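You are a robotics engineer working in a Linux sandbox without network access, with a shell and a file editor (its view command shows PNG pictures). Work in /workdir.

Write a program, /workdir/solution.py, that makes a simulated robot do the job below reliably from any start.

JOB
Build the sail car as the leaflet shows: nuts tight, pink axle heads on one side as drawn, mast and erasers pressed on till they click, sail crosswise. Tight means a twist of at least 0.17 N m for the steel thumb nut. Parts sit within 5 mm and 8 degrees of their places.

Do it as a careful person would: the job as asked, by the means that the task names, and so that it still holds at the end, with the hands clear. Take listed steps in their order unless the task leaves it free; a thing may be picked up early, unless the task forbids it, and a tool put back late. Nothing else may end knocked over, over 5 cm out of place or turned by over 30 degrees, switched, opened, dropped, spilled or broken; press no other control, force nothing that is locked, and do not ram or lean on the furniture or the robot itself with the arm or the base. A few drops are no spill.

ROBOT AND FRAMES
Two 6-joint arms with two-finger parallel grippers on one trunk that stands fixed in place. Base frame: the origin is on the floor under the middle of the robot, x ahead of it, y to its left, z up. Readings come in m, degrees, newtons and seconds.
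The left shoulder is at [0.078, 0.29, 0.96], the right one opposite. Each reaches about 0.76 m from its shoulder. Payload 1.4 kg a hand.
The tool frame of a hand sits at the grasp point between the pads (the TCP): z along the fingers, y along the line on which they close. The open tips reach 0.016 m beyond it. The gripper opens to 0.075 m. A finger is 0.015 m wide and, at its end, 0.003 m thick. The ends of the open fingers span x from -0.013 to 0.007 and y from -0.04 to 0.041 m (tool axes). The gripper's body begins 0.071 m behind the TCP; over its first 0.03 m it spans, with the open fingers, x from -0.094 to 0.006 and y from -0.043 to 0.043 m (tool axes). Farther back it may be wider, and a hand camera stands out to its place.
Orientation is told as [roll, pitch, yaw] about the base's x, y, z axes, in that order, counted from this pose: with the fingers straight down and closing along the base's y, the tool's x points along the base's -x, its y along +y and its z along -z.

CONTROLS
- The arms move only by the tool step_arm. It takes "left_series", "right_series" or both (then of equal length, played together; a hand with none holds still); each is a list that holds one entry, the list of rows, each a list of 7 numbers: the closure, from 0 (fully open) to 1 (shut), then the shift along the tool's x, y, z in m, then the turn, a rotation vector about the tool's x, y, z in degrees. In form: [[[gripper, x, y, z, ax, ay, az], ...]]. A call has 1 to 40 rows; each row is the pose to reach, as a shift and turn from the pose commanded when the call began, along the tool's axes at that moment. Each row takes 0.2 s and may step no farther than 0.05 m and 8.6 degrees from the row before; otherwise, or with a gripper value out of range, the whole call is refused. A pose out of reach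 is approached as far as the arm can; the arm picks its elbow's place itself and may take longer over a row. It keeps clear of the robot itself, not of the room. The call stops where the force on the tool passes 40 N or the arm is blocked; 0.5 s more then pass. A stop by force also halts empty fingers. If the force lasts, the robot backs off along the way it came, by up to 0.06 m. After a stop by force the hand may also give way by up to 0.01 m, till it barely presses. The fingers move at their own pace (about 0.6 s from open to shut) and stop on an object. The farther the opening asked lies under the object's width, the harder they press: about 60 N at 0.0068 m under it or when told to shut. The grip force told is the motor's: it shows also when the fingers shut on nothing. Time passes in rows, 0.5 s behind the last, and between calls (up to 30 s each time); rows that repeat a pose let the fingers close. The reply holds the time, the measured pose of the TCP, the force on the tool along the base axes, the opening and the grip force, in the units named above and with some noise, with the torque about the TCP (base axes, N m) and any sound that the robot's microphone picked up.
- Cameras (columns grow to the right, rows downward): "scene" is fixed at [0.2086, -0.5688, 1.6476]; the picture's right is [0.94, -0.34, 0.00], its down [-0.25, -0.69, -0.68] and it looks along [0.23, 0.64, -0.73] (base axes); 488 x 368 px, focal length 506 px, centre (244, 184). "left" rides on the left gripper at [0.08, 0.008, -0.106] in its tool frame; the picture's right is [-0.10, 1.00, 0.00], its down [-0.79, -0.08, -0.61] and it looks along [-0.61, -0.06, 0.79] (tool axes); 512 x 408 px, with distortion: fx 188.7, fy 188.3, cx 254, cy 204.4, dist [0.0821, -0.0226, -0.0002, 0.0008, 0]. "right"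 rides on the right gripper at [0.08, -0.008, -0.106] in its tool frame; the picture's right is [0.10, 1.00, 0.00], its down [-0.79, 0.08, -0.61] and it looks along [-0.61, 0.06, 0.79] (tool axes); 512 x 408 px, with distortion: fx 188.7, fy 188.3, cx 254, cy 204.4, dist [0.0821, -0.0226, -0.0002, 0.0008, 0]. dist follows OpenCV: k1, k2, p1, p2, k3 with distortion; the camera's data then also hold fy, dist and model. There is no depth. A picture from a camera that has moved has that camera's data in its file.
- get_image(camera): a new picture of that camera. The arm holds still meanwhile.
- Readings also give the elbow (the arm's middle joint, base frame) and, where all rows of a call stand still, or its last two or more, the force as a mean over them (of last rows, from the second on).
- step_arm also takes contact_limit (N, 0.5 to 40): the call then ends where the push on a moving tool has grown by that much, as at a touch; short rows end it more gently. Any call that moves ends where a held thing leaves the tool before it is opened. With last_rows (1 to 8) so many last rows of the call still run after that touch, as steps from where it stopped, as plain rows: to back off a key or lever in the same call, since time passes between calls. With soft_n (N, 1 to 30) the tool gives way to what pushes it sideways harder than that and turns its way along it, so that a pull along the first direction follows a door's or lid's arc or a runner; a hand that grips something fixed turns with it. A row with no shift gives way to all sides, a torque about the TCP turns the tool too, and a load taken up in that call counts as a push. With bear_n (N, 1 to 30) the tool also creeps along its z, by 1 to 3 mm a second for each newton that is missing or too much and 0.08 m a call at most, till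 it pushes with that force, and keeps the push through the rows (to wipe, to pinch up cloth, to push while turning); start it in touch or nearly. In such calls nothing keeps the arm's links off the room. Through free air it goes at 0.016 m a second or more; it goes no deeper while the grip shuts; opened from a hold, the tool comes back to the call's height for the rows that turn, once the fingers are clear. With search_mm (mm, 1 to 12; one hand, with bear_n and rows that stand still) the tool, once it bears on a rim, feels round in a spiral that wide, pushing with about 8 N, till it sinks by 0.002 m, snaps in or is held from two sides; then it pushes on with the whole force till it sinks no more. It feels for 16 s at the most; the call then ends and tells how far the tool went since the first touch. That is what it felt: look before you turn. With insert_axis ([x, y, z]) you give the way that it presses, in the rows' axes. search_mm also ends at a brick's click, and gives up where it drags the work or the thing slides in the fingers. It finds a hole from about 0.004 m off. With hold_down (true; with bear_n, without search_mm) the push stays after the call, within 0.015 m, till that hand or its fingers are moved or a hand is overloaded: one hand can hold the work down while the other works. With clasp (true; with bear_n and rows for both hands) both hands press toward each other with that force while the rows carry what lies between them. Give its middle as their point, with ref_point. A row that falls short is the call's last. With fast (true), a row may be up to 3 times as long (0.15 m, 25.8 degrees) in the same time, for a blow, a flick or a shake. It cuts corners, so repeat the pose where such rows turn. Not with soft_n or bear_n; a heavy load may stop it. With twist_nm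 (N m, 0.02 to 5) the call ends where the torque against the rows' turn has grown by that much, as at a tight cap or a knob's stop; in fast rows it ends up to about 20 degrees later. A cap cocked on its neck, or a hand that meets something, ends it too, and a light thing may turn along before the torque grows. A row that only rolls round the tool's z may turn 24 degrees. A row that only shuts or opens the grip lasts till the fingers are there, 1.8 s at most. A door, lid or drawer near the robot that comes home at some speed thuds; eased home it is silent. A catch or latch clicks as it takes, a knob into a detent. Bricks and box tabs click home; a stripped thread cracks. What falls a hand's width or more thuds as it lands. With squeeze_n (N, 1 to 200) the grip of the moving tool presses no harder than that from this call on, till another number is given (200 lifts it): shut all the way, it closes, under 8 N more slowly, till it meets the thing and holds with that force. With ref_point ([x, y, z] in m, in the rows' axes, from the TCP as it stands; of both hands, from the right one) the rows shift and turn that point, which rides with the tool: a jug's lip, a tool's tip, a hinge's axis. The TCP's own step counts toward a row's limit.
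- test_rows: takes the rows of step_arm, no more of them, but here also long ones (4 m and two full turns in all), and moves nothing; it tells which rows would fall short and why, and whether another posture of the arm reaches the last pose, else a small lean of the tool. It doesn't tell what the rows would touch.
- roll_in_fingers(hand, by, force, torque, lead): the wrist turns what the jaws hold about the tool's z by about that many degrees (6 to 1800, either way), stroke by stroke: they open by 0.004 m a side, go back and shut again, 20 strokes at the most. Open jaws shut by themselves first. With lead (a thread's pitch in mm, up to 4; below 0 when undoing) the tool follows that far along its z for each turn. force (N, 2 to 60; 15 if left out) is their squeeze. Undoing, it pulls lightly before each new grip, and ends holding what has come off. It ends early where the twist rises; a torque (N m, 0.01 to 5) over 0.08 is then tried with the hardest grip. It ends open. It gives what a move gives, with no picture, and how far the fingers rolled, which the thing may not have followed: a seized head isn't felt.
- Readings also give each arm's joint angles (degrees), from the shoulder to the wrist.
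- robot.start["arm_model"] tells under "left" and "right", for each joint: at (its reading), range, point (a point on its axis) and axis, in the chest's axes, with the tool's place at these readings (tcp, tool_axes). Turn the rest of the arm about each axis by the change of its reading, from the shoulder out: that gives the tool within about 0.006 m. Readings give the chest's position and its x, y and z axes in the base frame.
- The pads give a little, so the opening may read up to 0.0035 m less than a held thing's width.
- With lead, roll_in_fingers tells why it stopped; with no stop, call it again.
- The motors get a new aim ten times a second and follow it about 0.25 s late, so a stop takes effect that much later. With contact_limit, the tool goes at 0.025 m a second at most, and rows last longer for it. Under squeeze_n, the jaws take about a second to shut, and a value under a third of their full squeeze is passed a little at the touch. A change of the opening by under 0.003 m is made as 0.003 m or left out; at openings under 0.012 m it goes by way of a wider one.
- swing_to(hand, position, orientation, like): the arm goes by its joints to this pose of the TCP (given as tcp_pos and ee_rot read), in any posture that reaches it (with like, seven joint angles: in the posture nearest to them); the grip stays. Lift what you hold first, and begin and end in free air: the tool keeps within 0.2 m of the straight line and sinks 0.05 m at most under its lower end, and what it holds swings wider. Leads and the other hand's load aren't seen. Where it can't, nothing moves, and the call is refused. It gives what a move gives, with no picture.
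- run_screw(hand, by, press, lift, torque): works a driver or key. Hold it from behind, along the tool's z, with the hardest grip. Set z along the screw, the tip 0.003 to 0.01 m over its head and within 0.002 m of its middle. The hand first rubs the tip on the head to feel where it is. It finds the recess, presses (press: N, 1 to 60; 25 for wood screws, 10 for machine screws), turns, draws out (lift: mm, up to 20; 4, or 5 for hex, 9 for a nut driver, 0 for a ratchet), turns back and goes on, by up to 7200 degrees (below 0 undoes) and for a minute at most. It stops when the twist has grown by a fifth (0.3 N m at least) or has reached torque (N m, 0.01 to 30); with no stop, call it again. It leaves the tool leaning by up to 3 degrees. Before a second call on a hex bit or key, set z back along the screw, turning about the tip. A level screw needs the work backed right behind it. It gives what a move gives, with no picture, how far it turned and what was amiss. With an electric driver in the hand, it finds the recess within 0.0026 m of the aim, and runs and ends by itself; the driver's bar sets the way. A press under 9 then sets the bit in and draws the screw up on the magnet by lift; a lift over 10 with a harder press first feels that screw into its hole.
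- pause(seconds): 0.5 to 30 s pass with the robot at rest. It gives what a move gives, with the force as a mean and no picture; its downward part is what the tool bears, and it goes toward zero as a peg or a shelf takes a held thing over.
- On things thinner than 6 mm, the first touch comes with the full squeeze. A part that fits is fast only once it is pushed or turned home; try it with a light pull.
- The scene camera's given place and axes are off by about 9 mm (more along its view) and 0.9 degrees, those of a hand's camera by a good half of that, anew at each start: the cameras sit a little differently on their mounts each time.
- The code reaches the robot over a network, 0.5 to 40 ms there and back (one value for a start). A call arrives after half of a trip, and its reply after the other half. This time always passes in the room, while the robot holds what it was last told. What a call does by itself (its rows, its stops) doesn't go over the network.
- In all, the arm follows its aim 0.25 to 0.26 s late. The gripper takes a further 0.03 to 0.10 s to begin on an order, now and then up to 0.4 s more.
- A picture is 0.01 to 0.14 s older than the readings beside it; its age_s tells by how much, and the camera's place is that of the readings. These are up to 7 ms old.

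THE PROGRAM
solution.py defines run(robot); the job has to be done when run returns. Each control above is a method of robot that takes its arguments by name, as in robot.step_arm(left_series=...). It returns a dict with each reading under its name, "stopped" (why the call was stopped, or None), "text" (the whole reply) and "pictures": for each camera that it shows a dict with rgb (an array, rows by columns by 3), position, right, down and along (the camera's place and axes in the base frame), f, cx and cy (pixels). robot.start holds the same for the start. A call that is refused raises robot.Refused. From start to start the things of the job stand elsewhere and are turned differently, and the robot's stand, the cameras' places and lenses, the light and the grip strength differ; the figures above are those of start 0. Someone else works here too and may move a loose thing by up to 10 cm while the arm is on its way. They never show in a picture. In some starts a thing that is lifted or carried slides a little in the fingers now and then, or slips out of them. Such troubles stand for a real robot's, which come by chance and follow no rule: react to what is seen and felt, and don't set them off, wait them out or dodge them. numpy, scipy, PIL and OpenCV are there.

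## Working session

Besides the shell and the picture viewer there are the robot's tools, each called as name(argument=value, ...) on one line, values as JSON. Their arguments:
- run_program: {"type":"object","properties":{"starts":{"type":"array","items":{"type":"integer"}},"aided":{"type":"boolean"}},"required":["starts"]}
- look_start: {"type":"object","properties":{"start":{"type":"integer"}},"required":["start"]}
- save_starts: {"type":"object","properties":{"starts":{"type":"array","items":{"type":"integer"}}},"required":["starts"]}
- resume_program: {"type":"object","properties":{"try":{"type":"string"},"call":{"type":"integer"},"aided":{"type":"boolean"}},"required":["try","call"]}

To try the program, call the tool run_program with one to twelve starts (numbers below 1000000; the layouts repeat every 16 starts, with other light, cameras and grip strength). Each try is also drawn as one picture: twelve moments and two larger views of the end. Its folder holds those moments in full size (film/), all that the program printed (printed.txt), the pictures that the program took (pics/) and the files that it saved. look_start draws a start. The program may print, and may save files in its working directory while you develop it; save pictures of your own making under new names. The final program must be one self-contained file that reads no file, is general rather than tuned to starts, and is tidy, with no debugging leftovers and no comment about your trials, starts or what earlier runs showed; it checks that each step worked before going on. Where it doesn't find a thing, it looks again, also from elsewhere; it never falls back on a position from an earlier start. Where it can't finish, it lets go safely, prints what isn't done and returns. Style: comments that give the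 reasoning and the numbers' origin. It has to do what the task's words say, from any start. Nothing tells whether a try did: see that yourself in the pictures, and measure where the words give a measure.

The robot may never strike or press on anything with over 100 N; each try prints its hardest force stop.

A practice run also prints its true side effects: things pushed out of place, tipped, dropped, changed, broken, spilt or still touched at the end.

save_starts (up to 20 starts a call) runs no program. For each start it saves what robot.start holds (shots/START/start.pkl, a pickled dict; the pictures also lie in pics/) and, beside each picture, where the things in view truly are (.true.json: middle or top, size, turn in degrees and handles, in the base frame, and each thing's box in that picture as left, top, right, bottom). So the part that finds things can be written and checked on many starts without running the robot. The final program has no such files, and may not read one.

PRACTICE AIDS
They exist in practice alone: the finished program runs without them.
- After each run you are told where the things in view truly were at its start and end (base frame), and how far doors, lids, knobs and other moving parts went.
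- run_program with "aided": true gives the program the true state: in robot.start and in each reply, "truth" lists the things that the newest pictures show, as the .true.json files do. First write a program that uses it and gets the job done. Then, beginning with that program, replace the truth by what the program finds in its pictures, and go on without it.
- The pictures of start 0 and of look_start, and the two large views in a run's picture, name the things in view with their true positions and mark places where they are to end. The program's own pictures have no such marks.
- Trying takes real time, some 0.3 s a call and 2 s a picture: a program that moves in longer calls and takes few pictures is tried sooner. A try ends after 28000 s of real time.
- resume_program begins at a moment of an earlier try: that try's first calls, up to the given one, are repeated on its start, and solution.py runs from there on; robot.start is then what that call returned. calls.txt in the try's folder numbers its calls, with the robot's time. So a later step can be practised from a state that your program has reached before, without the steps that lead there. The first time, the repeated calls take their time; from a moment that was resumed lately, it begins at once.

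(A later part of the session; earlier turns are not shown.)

```bash
cd /workdir && cat dev/dbg.py dev/rec.py dev/e10.py dev/lib.py dev/mock.py mk.sh
```

```text
def _overlay(view, things, wanted, z=2, hand=()):
    im = cv2.resize(view.rgb.astype(np.uint8), None, fx=z, fy=z, interpolation=cv2.INTER_CUBIC)
    e = edges_of(view, things, wanted, 3)
    for p in view.project(e.points):
        q = np.rint((p+0.5)*z-0.5).astype(int); im[q[1], q[0]] = (255, 0, 0)
    return im
_N = [0]
_F = open('dbg.txt', 'w', buffering=1)
def dbg(*a): print('#%d t%.0f c%.0f' % (calls(), next(l[2]['time_s'] for l in LOG[::-1] if 'time_s' in l[2]), time.process_time()), *a, file=_F)
def calls(): return len(LOG) - 1 + BASE[0]
BASE = [0]
def r1(v): return np.round(np.asarray(v, float), 1) + 0
def _note(self, fit, views, marks, doubts):
    _N[0] += 1; s = 'L%d' % _N[0]
    for arm, v in views.items():
        s += ' %s %.2f n%d x%s' % (arm.name[0], fit.share(marks, v), sum(len(e) for e in fit.sets if e.view is v), r1(fit.x[fit.block(v)]))
        if SAVE: cv2.imwrite('look%03d%s.jpg' % (_N[0], arm.name[0]), _overlay(v, fit.things, fit.wanted)[..., ::-1], [1, 90])
    for t in doubts: s += ' | %s %.2f n%d x%s p%s z%s' % (t.name, fit.share([t]), fit.weights([t]).sum(), r1(fit.x[fit.block(t)]), r1(t.p), np.round(t.axis, 2) + 0)
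    dbg(s)
SAVE = True
Seeing.note = _note
def _wrap(cls, name, after):
    f = getattr(cls, name)
    def g(self, *a, **k):
        o = f(self, *a, **k); after(self, o, *a, **k); return o
    setattr(cls, name, g)
_M = [0]
def _n2(self, part, score, level, share, merit, fresh): _M[0] = max(_M[0], merit)
Seeing.note2 = _n2
def _hunted(self, o, view, part):
    dbg('hunt', part.name, o, '%.2f' % _M[0], *((r1(part.centre), np.round(part.axis, 2), part.sure) if o else ())); _M[0] = 0
_wrap(Seeing, 'hunt', _hunted)
def _before(cls, name, before):
    f = getattr(cls, name)
    def g(self, *a, **k):
        before(self, *a, **k); return f(self, *a, **k)
    setattr(cls, name, g)
def _taking(self, o):
    dbg('TAKE', o.part.name, o.arm.name, 'cost %.1f' % o.cost, 'z src', np.round((o.part.T @ o.like @ o.grasp)[:3, 2], 2), 'dst', np.round((o.places[-1] @ o.grasp)[:3, 2], 2), 'at', r1(o.places[-1][:3, 3]), 'g', r1(o.grasp[:3, 3]), 'q', np.round(o.arm.flaws.joints(o.places[-1] @ o.grasp)))
_before(Handling, 'take', _taking)
def _called(self, o, control, **k):
    extra = [l for l in said(o) if 'joints allow' not in l and not l.startswith('truth')]
    if extra: dbg('   said', extra)
_wrap(Moving, 'call', _called)
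_wrap(Fitting, 'short_of', lambda self, o, arm, place, way: dbg('  short %s %.1f' % (arm.name[0], o), r1(arm.load.p - place[:3, 3]), r1(turn_of(arm.load.T @ inv(place))), 'lag', r1(arm.aim - arm.q), 'gap %.1f' % arm.gap))
_wrap(Screwing, 'twist', lambda self, o, arm, nut: dbg('  twist %.2f' % o, 'lag', np.round(arm.aim - arm.q, 2), r1(apply(inv(arm.T), nut.p)), 'gap %.1f' % arm.gap))
_wrap(Screwing, 'sweep', lambda self, o, arm, opening, poses, **k: dbg('  sweep', opening, len(poses), r1(offset(poses[-1], arm.T)), 'gap %.1f' % arm.gap))
_wrap(Screwing, 'best_stroke', lambda self, o, nut: dbg('stroke', o[0].name, o[1], o[2][[0, -1]]))
_wrap(Fitting, 'press', lambda self, o, *a: dbg('pressed', o, self.heard))
_wrap(Moving, 'home_in', lambda self, o, arm, T, at, *a, **k: dbg('  home', o, r1(apply(arm.T, at) - apply(T, at)), r1(turn_of(arm.T @ inv(T)))))
_wrap(Moving, 'grip', lambda self, o, arm, *a, **k: dbg('  grip', arm.name, *a, 'gap %.1f' % arm.gap))

_ARM = ('q', 'aim', 'droop', 'opening', 'mount', 'hold', 'width')
_PART = ('T', 'known', 'sure', 'stored', 'doubt', 'fitted')
def checkpoint(c, name, **extra):
    st = dict(call=calls(), chassis=c.chassis.T, parts=[{k: getattr(p, k) for k in _PART} for p in c.parts], extra=extra,
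              arms=[dict({k: getattr(a, k, None) for k in _ARM}, flaws=dict(a.flaws.__dict__), load=c.parts.index(a.load) if a.load else None) for a in c.arms],
              start=START[0])
    pickle.dump(st, open('cp_%s.pkl' % name, 'wb')); dbg('checkpoint', name)
START = [None]
def restore(cls, robot):
    """A fresh object, or, in a resumed try, the one of the checkpoint named in dev/resume.txt."""
    if robot.start['time_s'] < 0.5:
        START[0] = robot.start
        return cls(robot), None
    st = pickle.load(open('/workdir/' + open('/workdir/dev/resume.txt').read().strip(), 'rb'))
    now, robot.start = robot.start, st['start']; START[0] = st['start']; BASE[0] = st['call']
    c = cls(robot); c.chassis.T = st['chassis']
    for p, d in zip(c.parts, st['parts']): p.__dict__.update(d)
    for a, d in zip(c.arms, st['arms']):
        a.flaws.__dict__.update(d.pop('flaws')); n = d.pop('load'); a.__dict__.update(d)
        a.load = None if n is None else c.parts[n]; q = a.q; a.take(now)
        if np.abs(q - a.q).max() > 0.3: print('resume: joints differ', a.q - q)
    return c, st['extra']
def said(reply=None):
    return [l for l in (reply or LOG[-1][2])['text'].splitlines() if not l.startswith(('left_', 'right_', 'chest', 'time_s'))]

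import time, pickle, os, sys
np.set_printoptions(precision=2, suppress=True, linewidth=170)
LOG = []
class Rec:
    def __init__(s, robot): s.r = robot; s.start = robot.start; s.Refused = robot.Refused; LOG.append(('start', {}, robot.start))
    def __getattr__(s, n):
        f = getattr(s.r, n)
        def g(**k):
            o = f(**k); LOG.append((n, k, o)); return o
        return g
def dump(): pickle.dump(LOG, open('log.pkl', 'wb'))
import re, traceback
def my_start():
    m = re.findall(r'start(\d+)', os.getcwd()); return int(m[-1]) if m else None
def run(robot):
    robot = Rec(robot)
    try:
        c, extra = restore(Building, robot)
        layout = None
        if extra is None:
            c.survey()
            for p in c.nuts + [c.cap]: c.seek(p)
            checkpoint(c, 'found', step=-1)
            layout = min(range(16), key=lambda n: np.linalg.norm(c.cap.centre[:2] - CAPS[n]))
        jobs = extra['jobs'] if extra else JOBS[layout]
        dbg('cwd', os.getcwd(), layout, jobs)
        for i, (name, step) in enumerate(c.steps()):
            if name in jobs and i > (extra['step'] if extra else -1):
                dbg('=== STEP', i, name)
                step()
                checkpoint(c, '%d' % i, step=i, jobs=jobs)
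        print('done')
    except Exception as e:
        dbg(traceback.format_exc()); print('FAILED', repr(e))
        for a in c.arms: robot.get_image(camera=a.name)
    finally:
        dump()
CAPS = [(-15,-75),(40,75),(53,-79),(50,-112),(-79,-78),(-87,-73),(75,120),(-48,-86),(98,79),(145,-67),(75,77),(23,-66),(84,-148),(163,-27),(-115,-4),(115,59)]
NUTS, LOW, TOP = ('deck', 'nut'), ('deck', 'clear', 'wheel', 'axle', 'hub'), ('mast', 'sail', 'square', 'cap')
JOBS = {13: NUTS, 4: LOW, 0: TOP, 8: TOP}
import glob, pickle, sys, time
for _f in sorted(glob.glob('/workdir/src/[a-i]_*.py')): exec(compile(open(_f).read(), _f, 'exec'))
np.set_printoptions(precision=2, suppress=True, linewidth=170)
CENTRE={0:(.498,.095),2:(.498,.095),3:(.498,.095),12:(.498,.095),1:(.498,.045),7:(.498,.045),9:(.498,.045),10:(.498,.045),4:(.498,-.005),11:(.498,-.005),5:(.448,.045),6:(.448,.095),13:(.448,.095),15:(.448,.095),8:(.448,-.005),14:(.448,.145)}
import json
def truth(s, name):
    out=[]
    for cam in ('scene','left','right'):
        for t in json.load(open(f'/workdir/shots/{s%16}/pics/000_{cam}.true.json'))['things']:
            if name in t['name'] and not any(np.allclose(t['centre'],o['centre'],atol=0.002) for o in out): out.append(t)
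    return out
def board_of(s, p): return (np.array(p)-np.r_[CENTRE[s%16],.751])*1000
def runviews(run):
    log=pickle.load(open(f'{run}/log.pkl','rb'))
    ps=[o['pictures'][k['camera']] for n,k,o in log if n=='get_image'][-4:]
    out=[]
    for p,(n,T,A) in zip(ps,pickle.load(open(f'{run}/views.pkl','rb'))):
        v=View(p); v.T=T; out.append((n,v,A))
    return out
"""Kinematic dry run: perfect arm, no pictures."""
exec(open('/workdir/dev/lib.py').read())
class R:
    class Refused(Exception): pass
    def __init__(s, n): s.start = pickle.load(open(f'/workdir/shots/{n}/start.pkl', 'rb'))
def true_pose(n, t, part):
    c = board_of(n, t['centre'])
    if part.name == 'nut':
        if t['tilt'] < 5 or t['tilt'] > 175:
            return along(c, -Z if n == 13 and c[2] < 0 else Z)
        return pose(c, spin(1, -t['tilt']))
    yaw = CAPYAW[n]; d = np.array([np.cos(np.radians(yaw)), np.sin(np.radians(yaw)), 0])
    if n == 13: d = unit(d - 0.35 * Z)
    return along(c - 18.5 * d, d)
CAPYAW = [169, -24, 65, -29, 159, 3, 20, 162, 158, 156, -32, -7, 90, 14, 121, 73]
class Mock(Building):
    t = 0
    def send(s, series, **o):
        s.t += 0.5 + 0.2 * max(map(len, series.values()))
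        for arm, aims in series.items():
            arm.aim = arm.q = aims[-1]
            arm.gap = max(arm.opening, s.width) if arm.opening < s.width else arm.opening
            arm.refresh()
    width = 0
    def look(s, arms, doubts=None, strained=False): return {k: True for k in list(arms) + list(doubts or {})}
    def check_hold(s, arm, mates=None): pass
    def seek(s, part): pass
    def press(s, arm, place, way, backing=None):
        print('    press deg/N', np.abs(arm.strain(arm.q, way, arm.hold[:3, 3])).max().round(2), backing is not None and np.abs(s.left.strain(s.left.q, way, s.left.hold[:3, 3])).max().round(2))
        return True
    def tighten(s, *a): return 0.4
    def best_stroke(s, nut):
        o = super().best_stroke(nut); s.width = 23.6; print('    stroke', o[0].name, o[1], o[2][0] - o[2][-1]); return o
    def take(s, plan):
        s.width = plan.width
        p = plan.part
        if VERBOSE: print('    %s %s cost %.1f src z%s dst z%s at %s q%s' % (p.name, plan.arm.name, plan.cost, np.round((p.T @ plan.like @ plan.grasp)[:3, 2], 2), np.round((plan.places[-1] @ plan.grasp)[:3, 2], 2), np.round(plan.places[-1][:3, 3]), np.round(plan.arm.flaws.joints(plan.places[-1] @ plan.grasp))), 'g', np.round(plan.grasp[:3, 3]))
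        super().take(plan)
def mock(n):
    c = Mock(R(n))
    for a in c.arms:
        a.flaws.chest = inv(pose(np.r_[CENTRE[n], .751] * 1000)) @ a.chest; a.q = a.aim = PARKED; a.refresh()
    for part, t in zip(c.nuts + [c.cap], truth(n, 'nut') + truth(n, 'orange')):
        part.T = true_pose(n, t, part); part.known = part.sure = True
    return c
VERBOSE = True
if __name__ == '__main__':
    only = sys.argv[2].split(',') if len(sys.argv) > 2 else None
    for n in eval(sys.argv[1]):
        c = mock(n); print('LAYOUT', n, CENTRE[n])
        for name, step in c.steps():
            t0, s0 = time.process_time(), c.t
            VERBOSE = not only or name in only
            try: step()
            except Trouble as t:
                print('  FAIL', name, t)
                for a in c.arms: a.load = None; a.q = a.aim = PARKED; a.refresh()
            if VERBOSE: print('  %s cpu %.1f sim %.0f' % (name, time.process_time() - t0, c.t - s0))
        print('total cpu %.0f sim %.0f' % (time.process_time(), c.t))
#!/bin/bash
# usage: mk.sh [dev files...]  -> solution.py
cd /workdir; cat src/[a-i]_*.py dev/rec.py dev/dbg.py "$@" > solution.py; python -m py_compile solution.py
```

```bash
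cd /workdir && cut -c1-260 runs/014_start29/dbg.txt | head -150
```

```text
#4 t3 c1 L1 l 0.82 n2958 x[-5.   5.2  1.8 -0.3  0.   2. ]
#4 t3 c3 hunt mast eraser False 0.00
#4 t3 c4 hunt nut True 0.93 [-147.  -73.    7.] [0. 0. 1.] False
#4 t3 c6 hunt nut False 0.34
#6 t11 c6 L2 r 0.89 n2473 x[ 0.5 15.9 -1.7 -3.1 -3.6  0.8]
#6 t11 c7 hunt mast eraser False 0.00
#6 t11 c7 hunt nut False 0.09
#9 t17 c8 L3 l 0.74 n2183 x[-4.5  3.8  1.2 -0.3  0.   0. ]
#9 t17 c9 hunt mast eraser False 0.00
#9 t17 c11 hunt nut True 0.92 [-147.2  -72.7    7. ] [ 0. -0.  1.] True
#9 t17 c12 hunt nut False 0.41
#11 t24 c13 L4 l 0.80 n1983 x[ 1.7 -2.3 -0.2  0.2  0.1  0.1]
#11 t24 c14 hunt mast eraser False 0.08
#11 t24 c14 hunt nut False 0.40
#13 t28 c14 L5 l 0.77 n2023 x[-0.4 -0.3  0.2  0.  -0.1 -0.1]
#13 t28 c16 hunt mast eraser False 0.00
#13 t28 c17 hunt nut True 0.80 [-179.8   24.9   -4. ] [0. 0. 1.] False
#15 t33 c18 L6 l 0.74 n1901 x[-0.5  1.2 -0.4 -0.3  0.  -0.1]
#15 t33 c19 hunt mast eraser False 0.00
#15 t33 c21 hunt nut True 0.95 [-180.8   24.2   -4. ] [-0. -0. -1.] True
#17 t38 c21 L7 l 0.80 n1659 x[-1.5  0.4  0.1  0.   0.1  0.1]
#17 t38 c23 hunt mast eraser False 0.00
#19 t42 c23 L8 l 0.80 n1560 x[-0.3 -0.3 -0.3  0.  -0.1  0. ]
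#19 t42 c25 hunt mast eraser False 0.57
#21 t46 c25 L9 l 0.75 n2589 x[ 2.2  0.4 -0.1  0.   0.  -0.1]
#21 t46 c26 hunt mast eraser False 0.00
#23 t49 c27 L10 l 0.70 n1665 x[ 0.9 -1.3  2.3  0.2  0.1  0.3]
#23 t49 c28 hunt mast eraser False 0.60
#25 t53 c28 L11 l 0.83 n1685 x[-0.2  1.7  0.7 -0.3  0.  -0.2]
#25 t53 c29 hunt mast eraser False 0.00
#27 t56 c30 L12 l 0.74 n1533 x[-1.9 -1.1  0.   0.  -0.4  0. ]
#27 t56 c31 hunt mast eraser True 0.72 [169.6 -27.7  -2.7] [ 0.96 -0.27 -0.  ] False
#29 t60 c31 L13 l 0.70 n1205 x[-1.   0.4 -1.5 -0.2  0.   0.2]
#29 t60 c33 hunt mast eraser True 0.75 [163.  -27.6   2.9] [-0.92  0.18  0.36] False
#29 t60 c33 checkpoint found
#29 t60 c33 cwd /workdir/runs/014_start29 13 ('deck', 'nut')
#29 t60 c33 === STEP 0 deck
#29 t60 c33 TAKE deck left cost 4.2 z src [-0.   -0.34 -0.94] dst [ 0.34  0.   -0.94] at [ 0.  0. 36.] g [-4.  0. 14.] q [29. 37. 96. 28. 99. 29.]
#31 t66 c33 L14 l 0.69 n1706 x[-0.3 -1.8  0.7  0.  -0.1  0. ] | deck 0.55 n274 x[ 0.5 -0.3  0.1  0.   0.1  0. ] p[-114.5 -255.3   12.1] z[0. 0. 1.]
#33 t68 c33   home True [ 0.4 -1.  -0.1] [ 0.  -0.1  0. ]
#37 t72 c33   home True [ 0.3  0.1 -0.9] [-0.1  0.1  0. ]
#38 t74 c33   grip left 0 25 gap 55.4
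#41 t79 c34 L15 l 0.75 n2424 x[ 0.7 -0.1  1.1 -0.1  0.2  0.3] | deck 0.64 n240 x[-1.9 -0.1 -1.5 -0.2 -0.3  0.1] p[-0.7  1.4 60. ] z[ 0.   -0.01  1.  ] | chassis 0.81 n132 x[ 0.2 -0.1  0.   0.   0.   0. ] p[ 0.2 -0.1  0. ] z[0. 0. 1.]
#43 t81 c34   home True [ 0.4  0.  -0.5] [-0.1 -0.2  0.2]
#44 t82 c34   short l 12.9 [-0.2 -0.5 12.9] [ 0.   0.  -0.2] lag [-0.2  0.4 -0.1 -0.2 -0.2 -0.2] gap 55.4
#44 t82 c34   short l 12.9 [-0.2 -0.5 12.9] [ 0.   0.  -0.2] lag [-0.2  0.4 -0.1 -0.2 -0.2 -0.2] gap 55.4
#45 t84 c34   short l 0.5 [0.  0.1 0.5] [ 0.1  0.  -0.1] lag [-0.2  0.7  0.2 -0.9 -0.1  0.2] gap 55.4
#47 t86 c34   grip left 74.0 gap 74.5
#49 t87 c34 L16 l 0.77 n2691 x[-0.9  1.8  0.5 -0.1  0.  -0.4] | deck 0.96 n254 x[ 0.3  0.9  0.3 -0.2 -0.3  0. ] p[ 0.4  0.8 36.3] z[0. 0. 1.]
#49 t87 c34 checkpoint 0
#49 t87 c34 === STEP 1 nut
#49 t87 c37 TAKE nut left cost 2.3 z src [-0. -0. -1.] dst [ 0. -0. -1.] at [-130.   60.    7.] g [ -1.    0.  -11.5] q [ 29.  31. 116.  33.  89.   1.]
#51 t94 c38 L17 l 0.62 n1230 x[-0.2 -0.8 -0.6  0.1  0.  -0.2] | nut 0.79 n56 x[ 0.   0.   0.   0.   0.  -0.1] p[-180.8   24.2   -4. ] z[ 0.  0. -1.]
#52 t95 c38   home True [ 0.3 -0.2  0. ] [0.  0.1 0.2]
#53 t96 c38   home True [ 0.4 -0.4  0.6] [ 0.  -0.1  0.1]
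#54 t98 c38   grip left 0 20 gap 24.2
#57 t101 c38 L18 l 0.74 n1658 x[ 0.6  0.7 -0.3  0.1  0.   0. ] | nut 0.75 n67 x[-1.3 -0.1 -0.9  0.  -0.5  0. ] p[-130.2   59.1   28.4] z[ 0.01 -0.01 -1.  ]
#60 t105 c38   grip left 41.5 gap 41.0
#62 t107 c38 L19 l 0.75 n1676 x[-0.8 -1.1  0.   0.  -0.1  0.1] | nut 0.71 n53 x[-0.3 -0.5  0.   0.   0.   0. ] p[-130.3   59.5    7. ] z[ 0.  0. -1.]
#62 t107 c41 TAKE nut left cost 2.4 z src [-0.  0. -1.] dst [ 0. -0. -1.] at [-130.   60.    7.] g [ -1.    0.  -11.5] q [ 29.  32. 116.  33.  90.   1.]
#64 t111 c41 L20 l 0.75 n2105 x[ 0.2 -1.1 -0.3  0.  -0.1  0.2] | nut 0.85 n52 x[-0.1 -0.1  0.   0.   0.   0. ] p[-130.3   59.4    7. ] z[ 0.  0. -1.]
#65 t113 c41   home True [-0.2 -0.3  1.2] [-0.2 -0.2  0. ]
#69 t116 c41   home False [ 0.7  0.5 -0.9] [ 0.2 -0.1 -0.1]
#70 t118 c41   grip left 0 20 gap 23.4
#73 t120 c42 L21 l 0.73 n1693 x[ 0.3  0.6  0.1  0.   0.  -0.2] | nut 0.78 n65 x[-0.1 -0.1 -0.3  0.1 -0.8  0. ] p[-129.4   59.5   27.3] z[ 0.02 -0.01 -1.  ]
#76 t124 c42   grip left 41.5 gap 41.3
#78 t126 c42 L22 l 0.75 n1701 x[-0.4 -0.9  0.5  0.  -0.1  0. ] | nut 0.74 n53 x[ 0.5 -0.4  0.   0.   0.   0. ] p[-129.5   59.6    7. ] z[ 0.  0. -1.]
#78 t126 c45 TAKE nut left cost 2.4 z src [-0.  0. -1.] dst [ 0. -0. -1.] at [-130.   60.    7.] g [ -1.    0.  -11.5] q [ 29.  32. 116.  33.  90.   1.]
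#80 t129 c45 L23 l 0.75 n1693 x[ 0.   0.5  0.   0.   0.  -0.1] | nut 0.83 n50 x[-0.1  0.2  0.   0.   0.   0. ] p[-129.6   59.8    7. ] z[ 0.  0. -1.]
#81 t131 c45   home True [-0.4  0.2  0.2] [-0.3 -0.2  0. ]
#85 t134 c45   home False [ 1.5  0.  -0.6] [-0.1 -0.3  0.1]
#86 t136 c45   grip left 0 20 gap 23.4
#89 t138 c45 L24 l 0.73 n1695 x[ 0.2  0.8 -0.2  0.   0.  -0.1] | nut 0.72 n66 x[-0.7 -0.1 -0.4  0.  -0.8  0. ] p[-129.9   59.5   26. ] z[ 0.01 -0.01 -1.  ]
#92 t142 c45   grip left 41.5 gap 41.3
#94 t144 c45 L25 l 0.74 n1688 x[-0.7 -0.7  0.3  0.  -0.1  0.1] | nut 0.74 n51 x[ 0.3 -0.3  0.   0.   0.   0. ] p[-129.7   59.7    7. ] z[ 0.  0. -1.]
#94 t144 c48 TAKE nut left cost 2.4 z src [-0.  0. -1.] dst [ 0. -0. -1.] at [-130.   60.    7.] g [ -1.    0.  -11.5] q [ 29.  32. 116.  33.  90.   1.]
#96 t148 c48 L26 l 0.75 n1689 x[ 0.4  1.1 -0.1  0.   0.1 -0.1] | nut 0.80 n51 x[-0.1  0.   0.   0.   0.   0. ] p[-129.8   59.7    7. ] z[ 0.  0. -1.]
#97 t150 c48   home True [-0.2  0.2 -0.1] [-0.1 -0.2 -0.1]
#98 t151 c48   home True [0.4 0.  0.5] [-0.1 -0.1 -0.1]
#99 t152 c48   grip left 0 20 gap 23.4
#102 t155 c49 L27 l 0.74 n1674 x[ 0.  -0.1  0.2 -0.1  0.   0. ] | nut 0.81 n66 x[-1.3 -0.1 -1.   0.1 -0.8  0. ] p[-129.3   59.6   27.6] z[ 0.01 -0.01 -1.  ]
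#105 t158 c49   grip left 41.5 gap 41.3
#107 t160 c49 L28 l 0.74 n1683 x[-0.6  0.3  0.   0.  -0.1 -0.1] | nut 0.82 n51 x[-0.1 -0.4  0.   0.   0.   0. ] p[-130.1   59.6    7. ] z[ 0.  0. -1.]
#107 t160 c49 Traceback (most recent call last):
  File "solution.py", line 2232, in run
    step()
    ~~~~^^
  File "solution.py", line 2009, in fit_nut
    arm, place = self.approach(nut, seat, -Z, 13, {self.chassis: CRADLED})
                 ~~~~~~~~~~~~~^^^^^^^^^^^^^^^^^^^^^^^^^^^^^^^^^^^^^^^^^^^^
  File "solution.py", line 1992, in approach
    arm = self.bring(part, [goal for goal in goals if only in (None, goal.arm)]).arm
          ~~~~~~~~~~^^^^^^^^^^^^^^^^^^^^^^^^^^^^^^^^^^^^^^^^^^^^^^^^^^^^^^^^^^^^
  File "solution.py", line 1718, in bring
    raise NoWay('no way to take the %s to its place' % part.name)
<run_path>.NoWay: no way to take the nut to its place
```

```bash
cd /workdir && awk '/STEP 8/,0' runs/014_start20/dbg.txt | cut -c1-230 | head -90; grep -n "STEP" runs/014_start20/dbg.txt
```

```text
#123 t157 c22 === STEP 8 axle
#123 t157 c23 TAKE axle left cost 3.3 z src [-0.26 -0.64 -0.72] dst [-0.26 -0.64 -0.72] at [-57.6  72.3  26.2] g [-8.5  0.   1.2] q [ 21.  55.  73.  53.  46. -63.]
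#126 t164 c23 L25 l 0.67 n990 x[-0.4  0.2 -1.1 -0.1  0.1  0.3] | axle 0.91 n53 x[-0.5 -0.1  0.   0.   0.  -0.1] p[-120.4  318.4   17.1] z[ 0. -1.  0.]
#127 t166 c23   home True [0.4 0.3 0.3] [ 0.3 -0.1 -0.2]
#128 t167 c23   home True [ 0.6 -0.2  0.6] [ 0.1 -0.1  0.1]
#129 t168 c23   grip left 0 30 gap 15.8
#132 t171 c23 L26 l 0.80 n1134 x[ 1.2  0.5 -0.3 -0.2 -0.2 -0.2] | axle 0.45 n32 x[-1.2  0.  -0.7  0.   0.2  0. ] p[-56.9 230.9  25.6] z[ 0. -1.  0.] | chassis 0.64 n10 x[0. 0. 0. 0. 0. 0.] p[ 0.3 -0.1  0. ] z[0. 0. 1.]
#135 t174 c23   home True [-0.3 -0.1  0.5] [-0.2  0.   0. ]
#136 t175 c23   short l 140.0 [ -0.6 140.   -1.1] [ 0.   0.  -0.3] lag [ 0.2 -0.5  0.1 -0.4 -0.6  0.6] gap 15.8
#136 t175 c23   short l 140.0 [ -0.6 140.   -1.1] [ 0.   0.  -0.3] lag [ 0.2 -0.5  0.1 -0.4 -0.6  0.6] gap 15.8
#137 t176 c23   short l 115.0 [ -1.5 115.   -1.4] [-0.1  0.2 -0.3] lag [ 0.1 -0.5 -0.1 -0.3 -0.4  0.4] gap 15.8
#138 t178 c23   short l 91.5 [-0.2 91.5 -1.4] [ 0.3  0.2 -0.2] lag [ 0.1 -0.5  0.1 -0.5 -0.7  0.3] gap 15.8
#139 t180 c23   short l 67.2 [-0.8 67.2 -0.7] [ 0.3  0.2 -0.2] lag [ 0.  -0.3  0.  -0.6 -0.7  0.2] gap 15.8
#140 t181 c23   short l 42.8 [ 0.  42.8 -0.1] [ 0.4 -0.2 -0.3] lag [ 0.   0.3 -0.3 -0.2 -0.9  0.2] gap 15.8
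#141 t183 c23   short l 21.8 [-1.  21.8 -0.1] [0.5 0.2 0. ] lag [ 0.4  0.5 -0.6 -0.6 -0.9  0.3] gap 15.8
#142 t184 c23   short l 20.0 [-3.  20.  -0.1] [3.2 1.4 1. ] lag [ 1.8  0.8 -0.8 -3.2 -3.   0.9] gap 15.8
#143 t186 c23   short l 27.8 [ 0.5 27.8 -2.1] [ 1.3 -0.2 -0.4] lag [-0.4 -0.5  0.2 -0.4 -1.7 -0.3] gap 15.8
#144 t188 c23   short l 20.5 [-2.5 20.5 -2.1] [2.2 1.3 0.8] lag [ 1.6  0.4 -0.8 -2.3 -2.1  0.8] gap 15.8
#145 t189 c23   short l 28.6 [ 0.2 28.6 -3. ] [ 1.1 -0.4 -0.2] lag [-0.3 -0.4 -0.1  0.  -1.5 -0.3] gap 15.8
#146 t191 c23   short l 22.7 [-3.2 22.7 -1.8] [2.8 1.4 0.8] lag [ 1.5  0.5 -0.8 -2.6 -2.6  0.7] gap 15.8
#147 t192 c23   short l 32.1 [-1.5 32.1 -1.3] [ 1.5  0.2 -0.4] lag [-0.3 -0.9  0.6 -1.1 -1.8  0. ] gap 15.5
#148 t194 c24   short l 24.9 [-3.7 24.9 -0.5] [2.1 1.5 0.8] lag [ 1.6  0.6 -0.8 -2.7 -2.   0.9] gap 15.5
#149 t195 c24   short l 31.8 [-2.2 31.8 -4.1] [ 1.  -0.3 -0.2] lag [-0.4 -0.4 -0.1  0.1 -1.4 -0.4] gap 15.5
#150 t197 c24   short l 24.7 [-4.7 24.7 -2.5] [2.5 1.9 0.6] lag [ 1.5  0.1 -0.4 -3.1 -2.2  0.9] gap 15.5
#151 t198 c24   short l 31.4 [ 0.1 31.4 -1.4] [ 0.4  0.2 -0.1] lag [-0.2 -0.6 -0.1 -0.1 -0.7 -0.3] gap 15.5
#152 t200 c24   short l 25.1 [-1.6 25.1  0.2] [2.3 1.4 0.9] lag [ 1.7  0.4 -0.1 -3.1 -2.2  0.9] gap 15.5
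#153 t202 c24 Traceback (most recent call last):
  File "solution.py", line 2232, in run
    step()
    ~~~~^^
  File "solution.py", line 2037, in fit_axle
    self.slide_home(arm, place, place[:3, 2])
    ~~~~~~~~~~~~~~~^^^^^^^^^^^^^^^^^^^^^^^^^^
  File "solution.py", line 1815, in slide_home
    raise Trouble('the %s sticks on its way' % arm.load.name)
<run_path>.Trouble: the axle sticks on its way

14:#14 t26 c12 === STEP 0 deck
28:#33 t51 c15 === STEP 3 clear
39:#52 t76 c17 === STEP 4 wheel
53:#68 t94 c18 === STEP 5 wheel
67:#88 t116 c20 === STEP 6 wheel
81:#104 t136 c21 === STEP 7 wheel
95:#123 t157 c22 === STEP 8 axle
```

```bash
cd /workdir && sed -n 28,95p runs/014_start20/dbg.txt | cut -c1-230; ls runs/014_start20 runs/014_start20/film runs/014_start20/pics | head -120
```

```text
#33 t51 c15 === STEP 3 clear
#33 t51 c16 TAKE mast eraser left cost 0.7 z src [ 0.32 -0.12 -0.94] dst [ 0.3  -0.17 -0.94] at [-104.   -79.2    8.3] g [11.5  0.  22.6] q [51. 51. 79. 31. 97. 19.]
#36 t59 c16 L9 l 0.82 n2103 x[ 0.2 -1.5 -0.4 -0.1  0.2  0.2] | mast eraser 0.75 n48 x[-0.1  0.3 -0.2  0.   0.1  0.5] p[-61.7 -85.    8.1] z[-0.93  0.36  0.  ]
#40 t63 c16   home True [ 1.  -0.6  0.1] [0.1 0.  0.1]
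#43 t66 c16   home True [-0.1 -0.5 -0.5] [0.1 0.  0. ]
#44 t68 c16   grip left 0 25 gap 11.6
#47 t70 c17 L10 l 0.83 n1810 x[ 0.2  1.1  0.8 -0.2  0.1 -0.1] | mast eraser 0.07 n32 x[-0.3  0.  -0.2  0.  -0.3  0. ] p[-104.1  -78.7   25. ] z[-0.87  0.5   0.  ]
#47 t70 c17 L11 l 0.83 n1800 x[0.  0.1 0.1 0.  0.  0. ] | mast eraser 0.56 n18 x[-2.7  0.1 -0.7  0.1  3.7  0.2] p[-102.4  -79.7   24.9] z[-0.86  0.5   0.07]
#50 t75 c17   grip left 34.5 gap 34.3
#52 t76 c17 L12 l 0.82 n1865 x[ 0.2 -0.1 -0.1  0.1  0.   0. ] | mast eraser 0.89 n51 x[-0.9  0.1  0.   0.   0.1 -0.3] p[-105.   -79.2    8.3] z[-0.86  0.5   0.  ]
#52 t76 c17 checkpoint 3
#52 t76 c17 === STEP 4 wheel
#52 t76 c17 TAKE wheel left cost 0.5 z src [ 0.17  0.   -0.98] dst [ 0.5   0.   -0.87] at [58.  47.8 25.5] g [-0.8 29.5  0. ] q [ 31.  54.  67.  32. 105.  27.]
#54 t79 c18 L13 l 0.75 n1729 x[ 0.4 -1.9 -1.4  0.  -0.3  0.2] | wheel 0.76 n93 x[0.5 0.2 0.  0.  0.  0.1] p[  0.5 190.2  25.5] z[ 0. -1.  0.]
#56 t81 c18   home True [ 0.5  0.3 -0.6] [ 0.1 -0.1  0.2]
#58 t83 c18   home True [-0.7 -0.4 -0.5] [ 0.1 -0.1  0.1]
#59 t85 c18   grip left 0 20 gap 13.9
#62 t88 c18 L14 l 0.79 n1416 x[-0.7  1.8  0.2  0.1  0.1 -0.1] | wheel 0.56 n90 x[-0.2 -0.1 -0.2  0.  -0.2  0. ] p[58.7 48.9 49.4] z[ 0. -1.  0.]
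#63 t89 c18   home True [-0.4 -0.5  0. ] [-0.1  0.2  0.2]
#64 t91 c18   short l 9.5 [ 0.1 -0.3  9.5] [ 0.   0.  -0.1] lag [ 0.   0.2  0.3 -0.4  0.1 -0.2] gap 13.9
#64 t91 c18   short l 9.5 [ 0.1 -0.3  9.5] [ 0.   0.  -0.1] lag [ 0.   0.2  0.3 -0.4  0.1 -0.2] gap 13.9
#65 t92 c18   short l -2.8 [-0.3  0.5 -2.8] [0.1 0.1 0. ] lag [ 0.   0.3  0.1 -0.4  0.   0.1] gap 13.9
#66 t93 c18   grip left 20.0 gap 19.8
#68 t94 c18 L15 l 0.80 n1521 x[1.  0.3 1.  0.  0.1 0. ] | wheel 0.75 n88 x[-0.2  0.1 -0.8  0.   0.  -0.5] p[57.8 47.9 24.7] z[-0.01 -1.    0.  ]
#68 t94 c18 checkpoint 4
#68 t94 c18 === STEP 5 wheel
#68 t94 c18 TAKE wheel left cost 0.1 z src [ 0.17  0.   -0.98] dst [ 0.17  0.   -0.98] at [-58.   47.8  25.5] g [ 1.  29.5  0. ] q [34. 49. 74. 48. 96. 33.]
#70 t97 c19 L16 l 0.82 n868 x[1.4 0.1 1.2 0.1 0.2 0. ] | wheel 0.76 n106 x[0.2 0.1 0.  0.  0.  0. ] p[  0.2 270.1  25.5] z[ 0. -1.  0.]
#73 t100 c19   home True [-0.9 -0.6 -0.6] [-0.1  0.1  0. ]
#77 t104 c19   home False [-0.9  0.7 -1.3] [0.  0.1 0. ]
#78 t105 c19   grip left 0 20 gap 13.9
#81 t109 c19 L17 l 0.87 n2650 x[-0.5  0.6 -0.6  0.  -0.1 -0.2] | wheel 0.61 n71 x[0.3 0.  0.2 0.1 0.4 0. ] p[-58.7  46.4  49.2] z[ 0.   -1.    0.01]
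#83 t111 c19   home True [ 0.   0.1 -1.5] [ 0.2 -0.2 -0.1]
#84 t112 c19   short l 9.4 [0.4 0.3 9.4] [-0.3  0.1  0.1] lag [ 0.1  0.3  0.  -0.2  0.1  0.1] gap 13.9
#84 t112 c19   short l 9.4 [0.4 0.3 9.4] [-0.3  0.1  0.1] lag [ 0.1  0.3  0.  -0.2  0.1  0.1] gap 13.9
#85 t113 c19   short l -0.1 [-1.2  0.1 -0.1] [ 0.2  0.  -0.1] lag [ 0.   0.6  0.1 -0.8  0.2  0. ] gap 13.9
#86 t115 c19   grip left 25.0 gap 24.8
#88 t116 c20 L18 l 0.86 n2786 x[0.1 0.3 1.1 0.  0.  0. ] | wheel 0.69 n88 x[-1.1  0.1 -0.4 -0.2  0.  -0.1] p[-59.1  47.9  25.1] z[ 0. -1.  0.]
#88 t116 c20 checkpoint 5
#88 t116 c20 === STEP 6 wheel
#88 t116 c20 TAKE wheel right cost 0.5 z src [ 0.17  0.   -0.98] dst [ 0.5   0.   -0.87] at [ 58.  -47.8  25.5] g [ 1.  29.5  0. ] q [ 30.  55.  67.  33. 105.  27.]
#91 t122 c20 L19 r 0.80 n2057 x[-1.2  0.7 -0.8 -0.1 -0.2  0.2] | wheel 0.78 n119 x[0.1 0.3 0.  0.2 0.  0.2] p[ -24.9 -189.7   25.5] z[ 0. -1.  0.]
#92 t123 c20   home True [-0.4  0.2  0.1] [0.1 0.1 0. ]
#93 t124 c20   home True [ 0.1 -0.3  0.8] [0.2 0.1 0. ]
#94 t126 c20   grip right 0 20 gap 13.9
#97 t129 c21 L20 r 0.74 n1543 x[-0.6  0.  -0.1 -0.2  0.   0.1] | wheel 0.64 n72 x[-0.3  0.1 -0.2  0.1 -0.4  0. ] p[ 56.7 -46.6  48.7] z[ 0. -1.  0.]
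#99 t131 c21   home True [-0.6  0.4 -0.3] [-0.1  0.   0.1]
#100 t133 c21   short r 7.8 [-1.3 -1.3  7.8] [-0.1  0.2  0. ] lag [ 0.   0.5 -0.5  0.   0.   0.1] gap 13.9
#100 t133 c21   short r 7.8 [-1.3 -1.3  7.8] [-0.1  0.2  0. ] lag [ 0.   0.5 -0.5  0.   0.   0.1] gap 13.9
#101 t134 c21   short r -1.2 [ 0.5  0.8 -1.2] [ 0.  -0.1  0.1] lag [ 0.1  0.5  0.2 -0.3  0.1  0.2] gap 13.9
#102 t135 c21   grip right 25.0 gap 24.8
#104 t136 c21 L21 r 0.77 n1618 x[ 0.  -0.2  0.6  0.   0.   0. ] | wheel 0.55 n79 x[-0.4  0.9 -0.6 -0.6  0.   0.1] p[ 57.6 -46.9  24.9] z[ 0.   -1.    0.01]
#104 t136 c21 checkpoint 6
#104 t136 c21 === STEP 7 wheel
#104 t136 c21 TAKE wheel right cost 0.1 z src [ 0.  0. -1.] dst [ 0.17  0.   -0.98] at [-58.  -47.8  25.5] g [ 1.  29.5  0. ] q [33. 49. 74. 50. 96. 32.]
#106 t139 c21 L22 r 0.85 n1493 x[-0.4  0.7  0.2 -0.1 -0.2 -0.1] | wheel 0.81 n117 x[0.3 0.  0.  0.1 0.  0.1] p[ -24.7 -270.    25.5] z[ 0. -1.  0.]
#107 t141 c21   home True [ 0.  -0.3  1.3] [-0.2  0.   0.3]
#110 t143 c21   home True [ 0.6  0.1 -0.2] [ 0.   0.  -0.1]
#111 t145 c21   grip right 0 20 gap 13.9
#114 t149 c22 L23 r 0.85 n2490 x[ 0.2  0.2 -0.3  0.   0.   0. ] | wheel 0.62 n73 x[ 0.   0.1 -0.1  0.1  0.  -0.1] p[-61.6 -46.2  46.6] z[ 0.01 -1.    0.  ]
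#117 t151 c22   home True [-0.2 -0.2 -1.4] [0.  0.1 0. ]
#118 t153 c22   short r 11.6 [ 0.8  0.4 11.6] [ 0.1 -0.1  0. ] lag [-0.1  0.3  0.4 -0.6  0.2  0. ] gap 13.9
#118 t153 c22   short r 11.6 [ 0.8  0.4 11.6] [ 0.1 -0.1  0. ] lag [-0.1  0.3  0.4 -0.6  0.2  0. ] gap 13.9
#119 t154 c22   short r -1.2 [ 1.3  0.9 -1.2] [ 0.  -0.1  0.1] lag [-0.2  0.1  0.8 -0.7  0.1  0. ] gap 13.9
#121 t156 c22   grip right 25.0 gap 24.8
#123 t157 c22 L24 r 0.88 n2541 x[0.3 0.2 0.7 0.1 0.  0. ] | wheel 0.63 n49 x[-1.3  1.5 -0.7 -0.8  0.  -0.5] p[-59.3 -46.3  24.8] z[-0.01 -1.    0.01]
#123 t157 c22 checkpoint 7
#123 t157 c22 === STEP 8 axle
runs/014_start20:
calls.txt
cp_0.pkl
cp_3.pkl
cp_4.pkl
cp_5.pkl
cp_6.pkl
cp_7.pkl
cp_found.pkl
dbg.txt
film
film.png
log.pkl
look001l.jpg
look002r.jpg
look003l.jpg
look004r.jpg
look005r.jpg
look006r.jpg
look007r.jpg
look008r.jpg
look009l.jpg
look010l.jpg
look011l.jpg
look012l.jpg
look013l.jpg
look014l.jpg
look015l.jpg
look016l.jpg
look017l.jpg
look018l.jpg
look019r.jpg
look020r.jpg
look021r.jpg
look022r.jpg
look023r.jpg
look024r.jpg
look025l.jpg
look026l.jpg
pics
printed.txt
solution.py

runs/014_start20/film:
00_0s.png
01_26s.png
02_37s.png
03_56s.png
04_68s.png
05_85s.png
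06_97s.png
07_115s.png
08_129s.png
09_153s.png
10_173s.png
11_202s.png

runs/014_start20/pics:
000_left.json
000_left.png
000_right.json
000_right.png
000_scene.json
000_scene.png
004_left.json
004_left.png
007_right.json
007_right.png
010_left.json
010_left.png
014_right.json
014_right.png
017_right.json
017_right.png
020_right.json
020_right.png
028_right.json
028_right.png
040_right.json
040_right.png
044_left.json
044_left.png
057_left.json
057_left.png
063_left.json
063_left.png
066_left.json
066_left.png
075_left.json
075_left.png
082_left.json
082_left.png
085_left.json
085_left.png
098_left.json
098_left.png
106_left.json
106_left.png
110_right.json
110_right.png
117_right.json
117_right.png
125_right.json
125_right.png
127_right.json
127_right.png
136_right.json
136_right.png
146_right.json
146_right.png
150_left.json
150_left.png
156_left.json
156_left.png
181_left.json
181_left.png
182_right.json
182_right.png
```

```bash
cd /workdir && awk '/STEP/,0' runs/014_start24/dbg.txt | cut -c1-250 | head -60; ls start0 start0/pics
```

```text
#15 t30 c13 === STEP 12 mast
#15 t30 c13 TAKE mast right cost 4.3 z src [ 0.63  0.11 -0.77] dst [ 0.56  0.32 -0.77] at [102.5   0.   16. ] g [-2.9  0.  82.2] q [30. 46. 77. 17. 87.  0.]
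#18 t37 c13 L6 r 0.86 n1596 x[ 0.6  1.2  0.5 -0.4  0.3  0. ] | mast 0.83 n142 x[-0.1  0.3  0.   0.   0.   0. ] p[ 119.9 -169.8    0. ] z[0. 0. 1.]
#20 t39 c13   home True [ 0.1  0.4 -0.3] [-0.1  0.1  0.1]
#24 t43 c13   home False [0.4 0.8 0.5] [-0.1 -0.1  0.1]
#25 t44 c13   grip right 0 40 gap 9.2
#28 t48 c14 L7 r 0.87 n1185 x[-1.6 -2.  -0.4  0.1  0.  -0.3] | mast 0.73 n76 x[ 0.3  0.3  0.2 -0.3 -1.6  0.3] p[105.3   1.9  40. ] z[-0.02 -0.02  1.  ] | chassis 0.85 n342 x[ 0.  -0.1  0.   0.   0.   0.1] p[ 0.  -0.1  0. ] z[0. 0. 1.]
#30 t50 c14   home True [-0.1  0.6  0.4] [0.  0.1 0.1]
#31 t51 c14   short r 11.3 [ 1.5  1.4 11.3] [ 0.2 -0.3  0. ] lag [-0.1  0.3  0.3 -0.2  0.   0.1] gap 9.2
#31 t51 c14   short r 11.3 [ 1.5  1.4 11.3] [ 0.2 -0.3  0. ] lag [-0.1  0.3  0.3 -0.2  0.   0.1] gap 9.2
#32 t52 c14   short r 2.0 [2.4 1.6 2. ] [ 0.3 -0.3  0.1] lag [ 0.   0.4  0.8 -0.6  0.1  0.1] gap 9.2
#33 t53 c14   short r 2.2 [2.2 1.9 2.2] [ 0.2 -0.4  0.1] lag [ 0.   0.3  0.8 -0.7  0.2  0.1] gap 9.2
#33 t53 c14   short r 2.2 [2.2 1.9 2.2] [ 0.2 -0.4  0.1] lag [ 0.   0.3  0.8 -0.7  0.2  0.1] gap 9.2
#34 t54 c14   short r 1.9 [1.8 1.5 1.9] [ 0.2 -0.4  0. ] lag [ 0.   1.1  0.6  2.6 -0.1  0. ] gap 9.2
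#35 t55 c14   short r 0.6 [1.  0.9 0.6] [-0.1 -0.1  0.1] lag [ 0.   2.   1.8  4.1 -0.2  0.1] gap 9.2
#36 t56 c14   short r -0.8 [ 0.2  0.2 -0.8] [0.  0.1 0.1] lag [0.1 3.3 2.4 6.  0.  0.1] gap 9.2
#37 t58 c14   short r -1.6 [-0.3  0.  -1.6] [-0.1  0.1  0. ] lag [ 0.   4.5  3.2  7.8 -0.1  0. ] gap 9.2
#38 t59 c14    said ['stops so far: 1', 'stopped in row 3 (right hand): the arm was blocked; the commanded pose is now the measured one']
#39 t60 c14    said ['stops so far: 1']
#39 t60 c14 Traceback (most recent call last):
  File "solution.py", line 2232, in run
    step()
    ~~~~^^
  File "solution.py", line 2063, in fit_mast
    clicked = self.press(arm, place, -Z)
  File "solution.py", line 2162, in g
    o = f(self, *a, **k); after(self, o, *a, **k); return o
  File "solution.py", line 1834, in press
    self.send({each: list(np.linspace(each.aim, aim, 4)[1:]) for each, aim in aims.items()})
    ~~~~~~~~~^^^^^^^^^^^^^^^^^^^^^^^^^^^^^^^^^^^^^^^^^^^^^^^^^^^^^^^^^^^^^^^^^^^^^^^^^^^^^^^
  File "solution.py", line 1168, in send
    raise Trouble(reply['stopped'])
<run_path>.Trouble: stopped in row 3 (right hand): the arm was blocked; the commanded pose is now the measured one

start0:
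pics

start0/pics:
000_left.json
000_left.png
000_right.json
000_right.png
000_scene.json
000_scene.png
```

View /workdir/runs/014_start20/film.png

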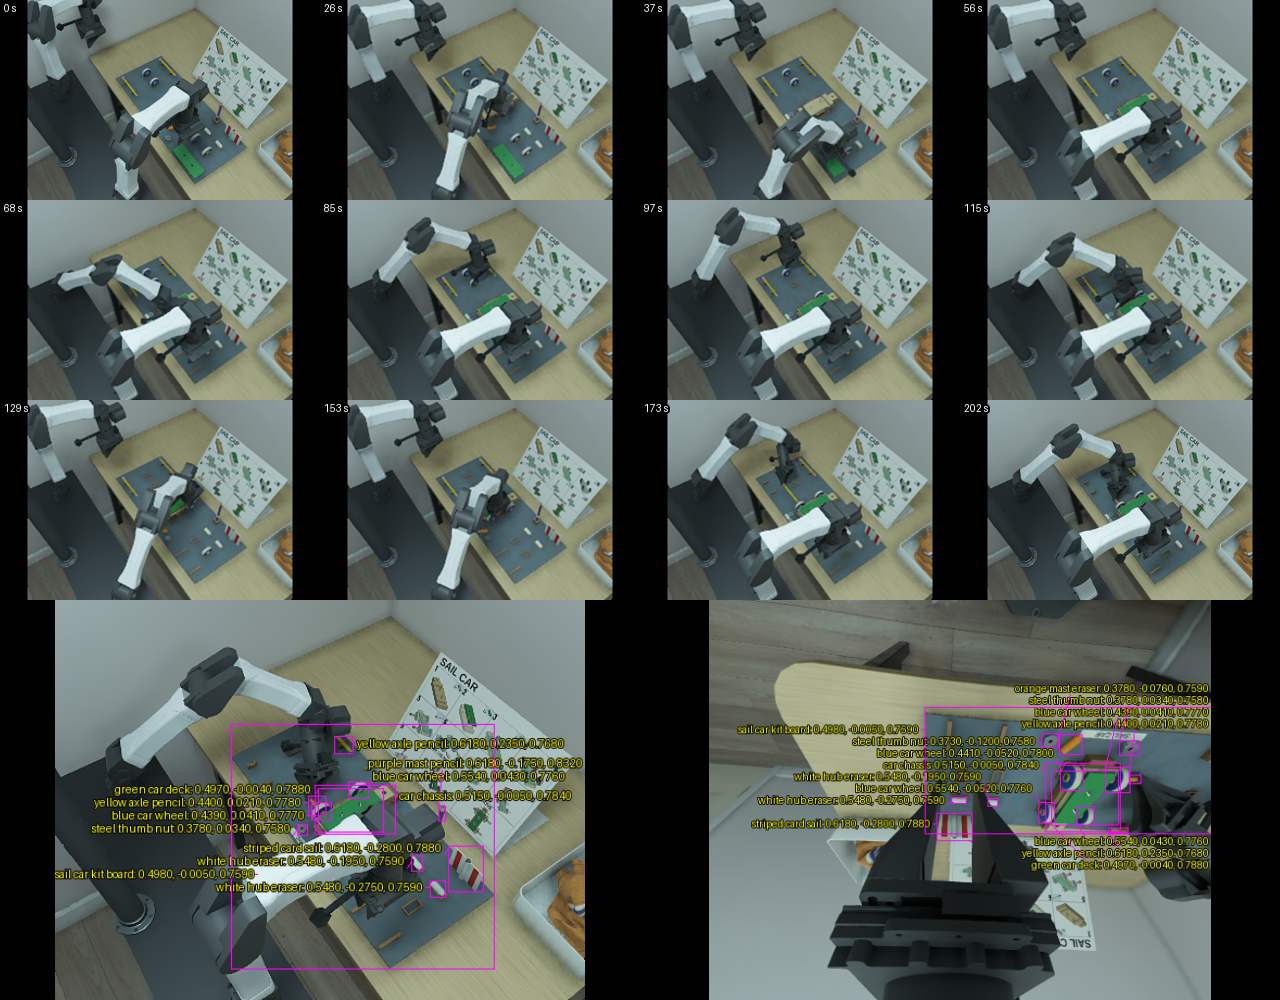

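View /workdir/runs/014_start20/look026l.jpg

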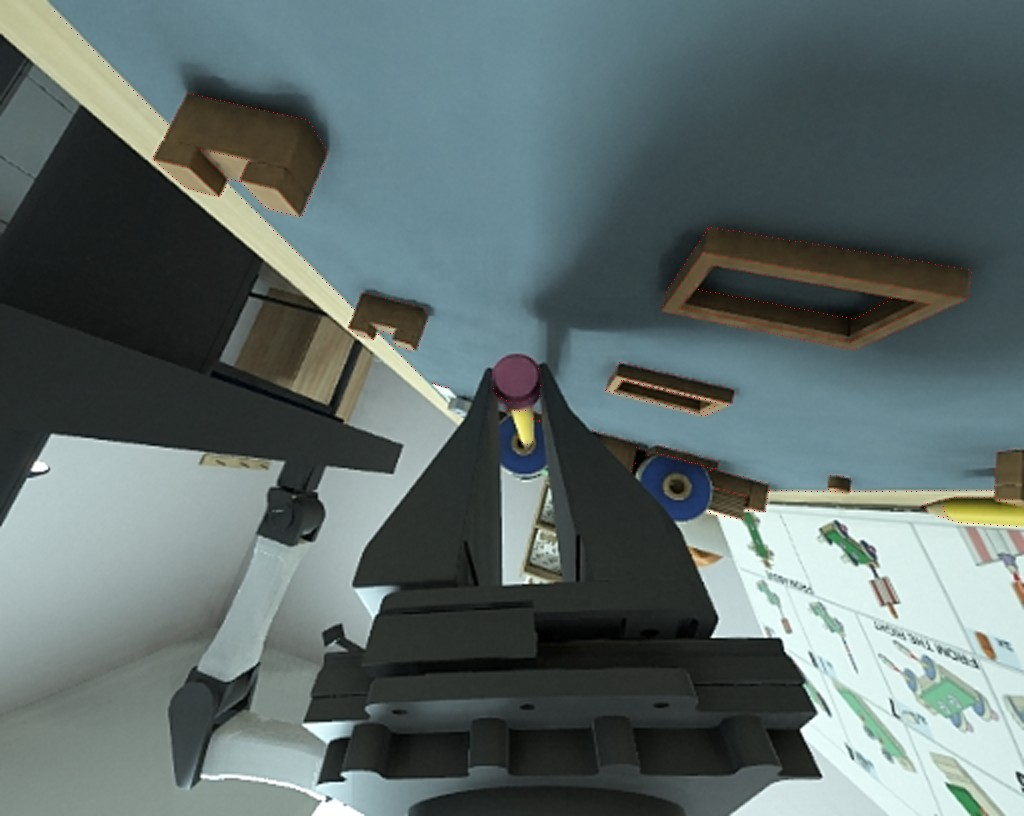

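```bash
cd /workdir && python - <<'E'
import cv2
a=cv2.imread('runs/014_start20/pics/182_right.png'); b=cv2.imread('runs/014_start20/pics/181_left.png')
print(a.shape)
c=cv2.resize(a[130:290,340:512],None,fx=5,fy=5,interpolation=cv2.INTER_CUBIC)
d=cv2.resize(b[100:260,170:342],None,fx=5,fy=5,interpolation=cv2.INTER_CUBIC)
cv2.imwrite('tmp/v.png',cv2.hconcat([c,d]))
E
cat runs/014_start20/printed.txt | tail -30; ls runs/004_start15/pics | head -100
```

```text
(408, 512, 3)
FAILED Trouble('the axle sticks on its way')
000_left.json
000_left.png
000_right.json
000_right.png
000_scene.json
000_scene.png
002_left.json
002_left.png
004_left.json
004_left.png
006_left.json
006_left.png
009_left.json
009_left.png
011_left.json
011_left.png
013_left.json
013_left.png
015_left.json
015_left.png
018_left.json
018_left.png
020_left.json
020_left.png
022_left.json
022_left.png
024_left.json
024_left.png
027_left.json
027_left.png
029_left.json
029_left.png
031_left.json
031_left.png
033_left.json
033_left.png
036_left.json
036_left.png
038_left.json
038_left.png
040_left.json
040_left.png
042_left.json
042_left.png
045_right.json
045_right.png
047_right.json
047_right.png
049_right.json
049_right.png
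051_right.json
051_right.png
054_right.json
054_right.png
056_right.json
056_right.png
058_right.json
058_right.png
060_right.json
060_right.png
063_right.json
063_right.png
065_right.json
065_right.png
067_right.json
067_right.png
070_right.json
070_right.png
072_right.json
072_right.png
074_right.json
074_right.png
076_right.json
076_right.png
080_right.json
080_right.png
081_left.json
081_left.png
085_right.json
085_right.png
086_left.json
086_left.png
088_right.json
088_right.png
089_left.json
089_left.png
092_right.json
092_right.png
093_left.json
093_left.png
094_scene.json
094_scene.png
```

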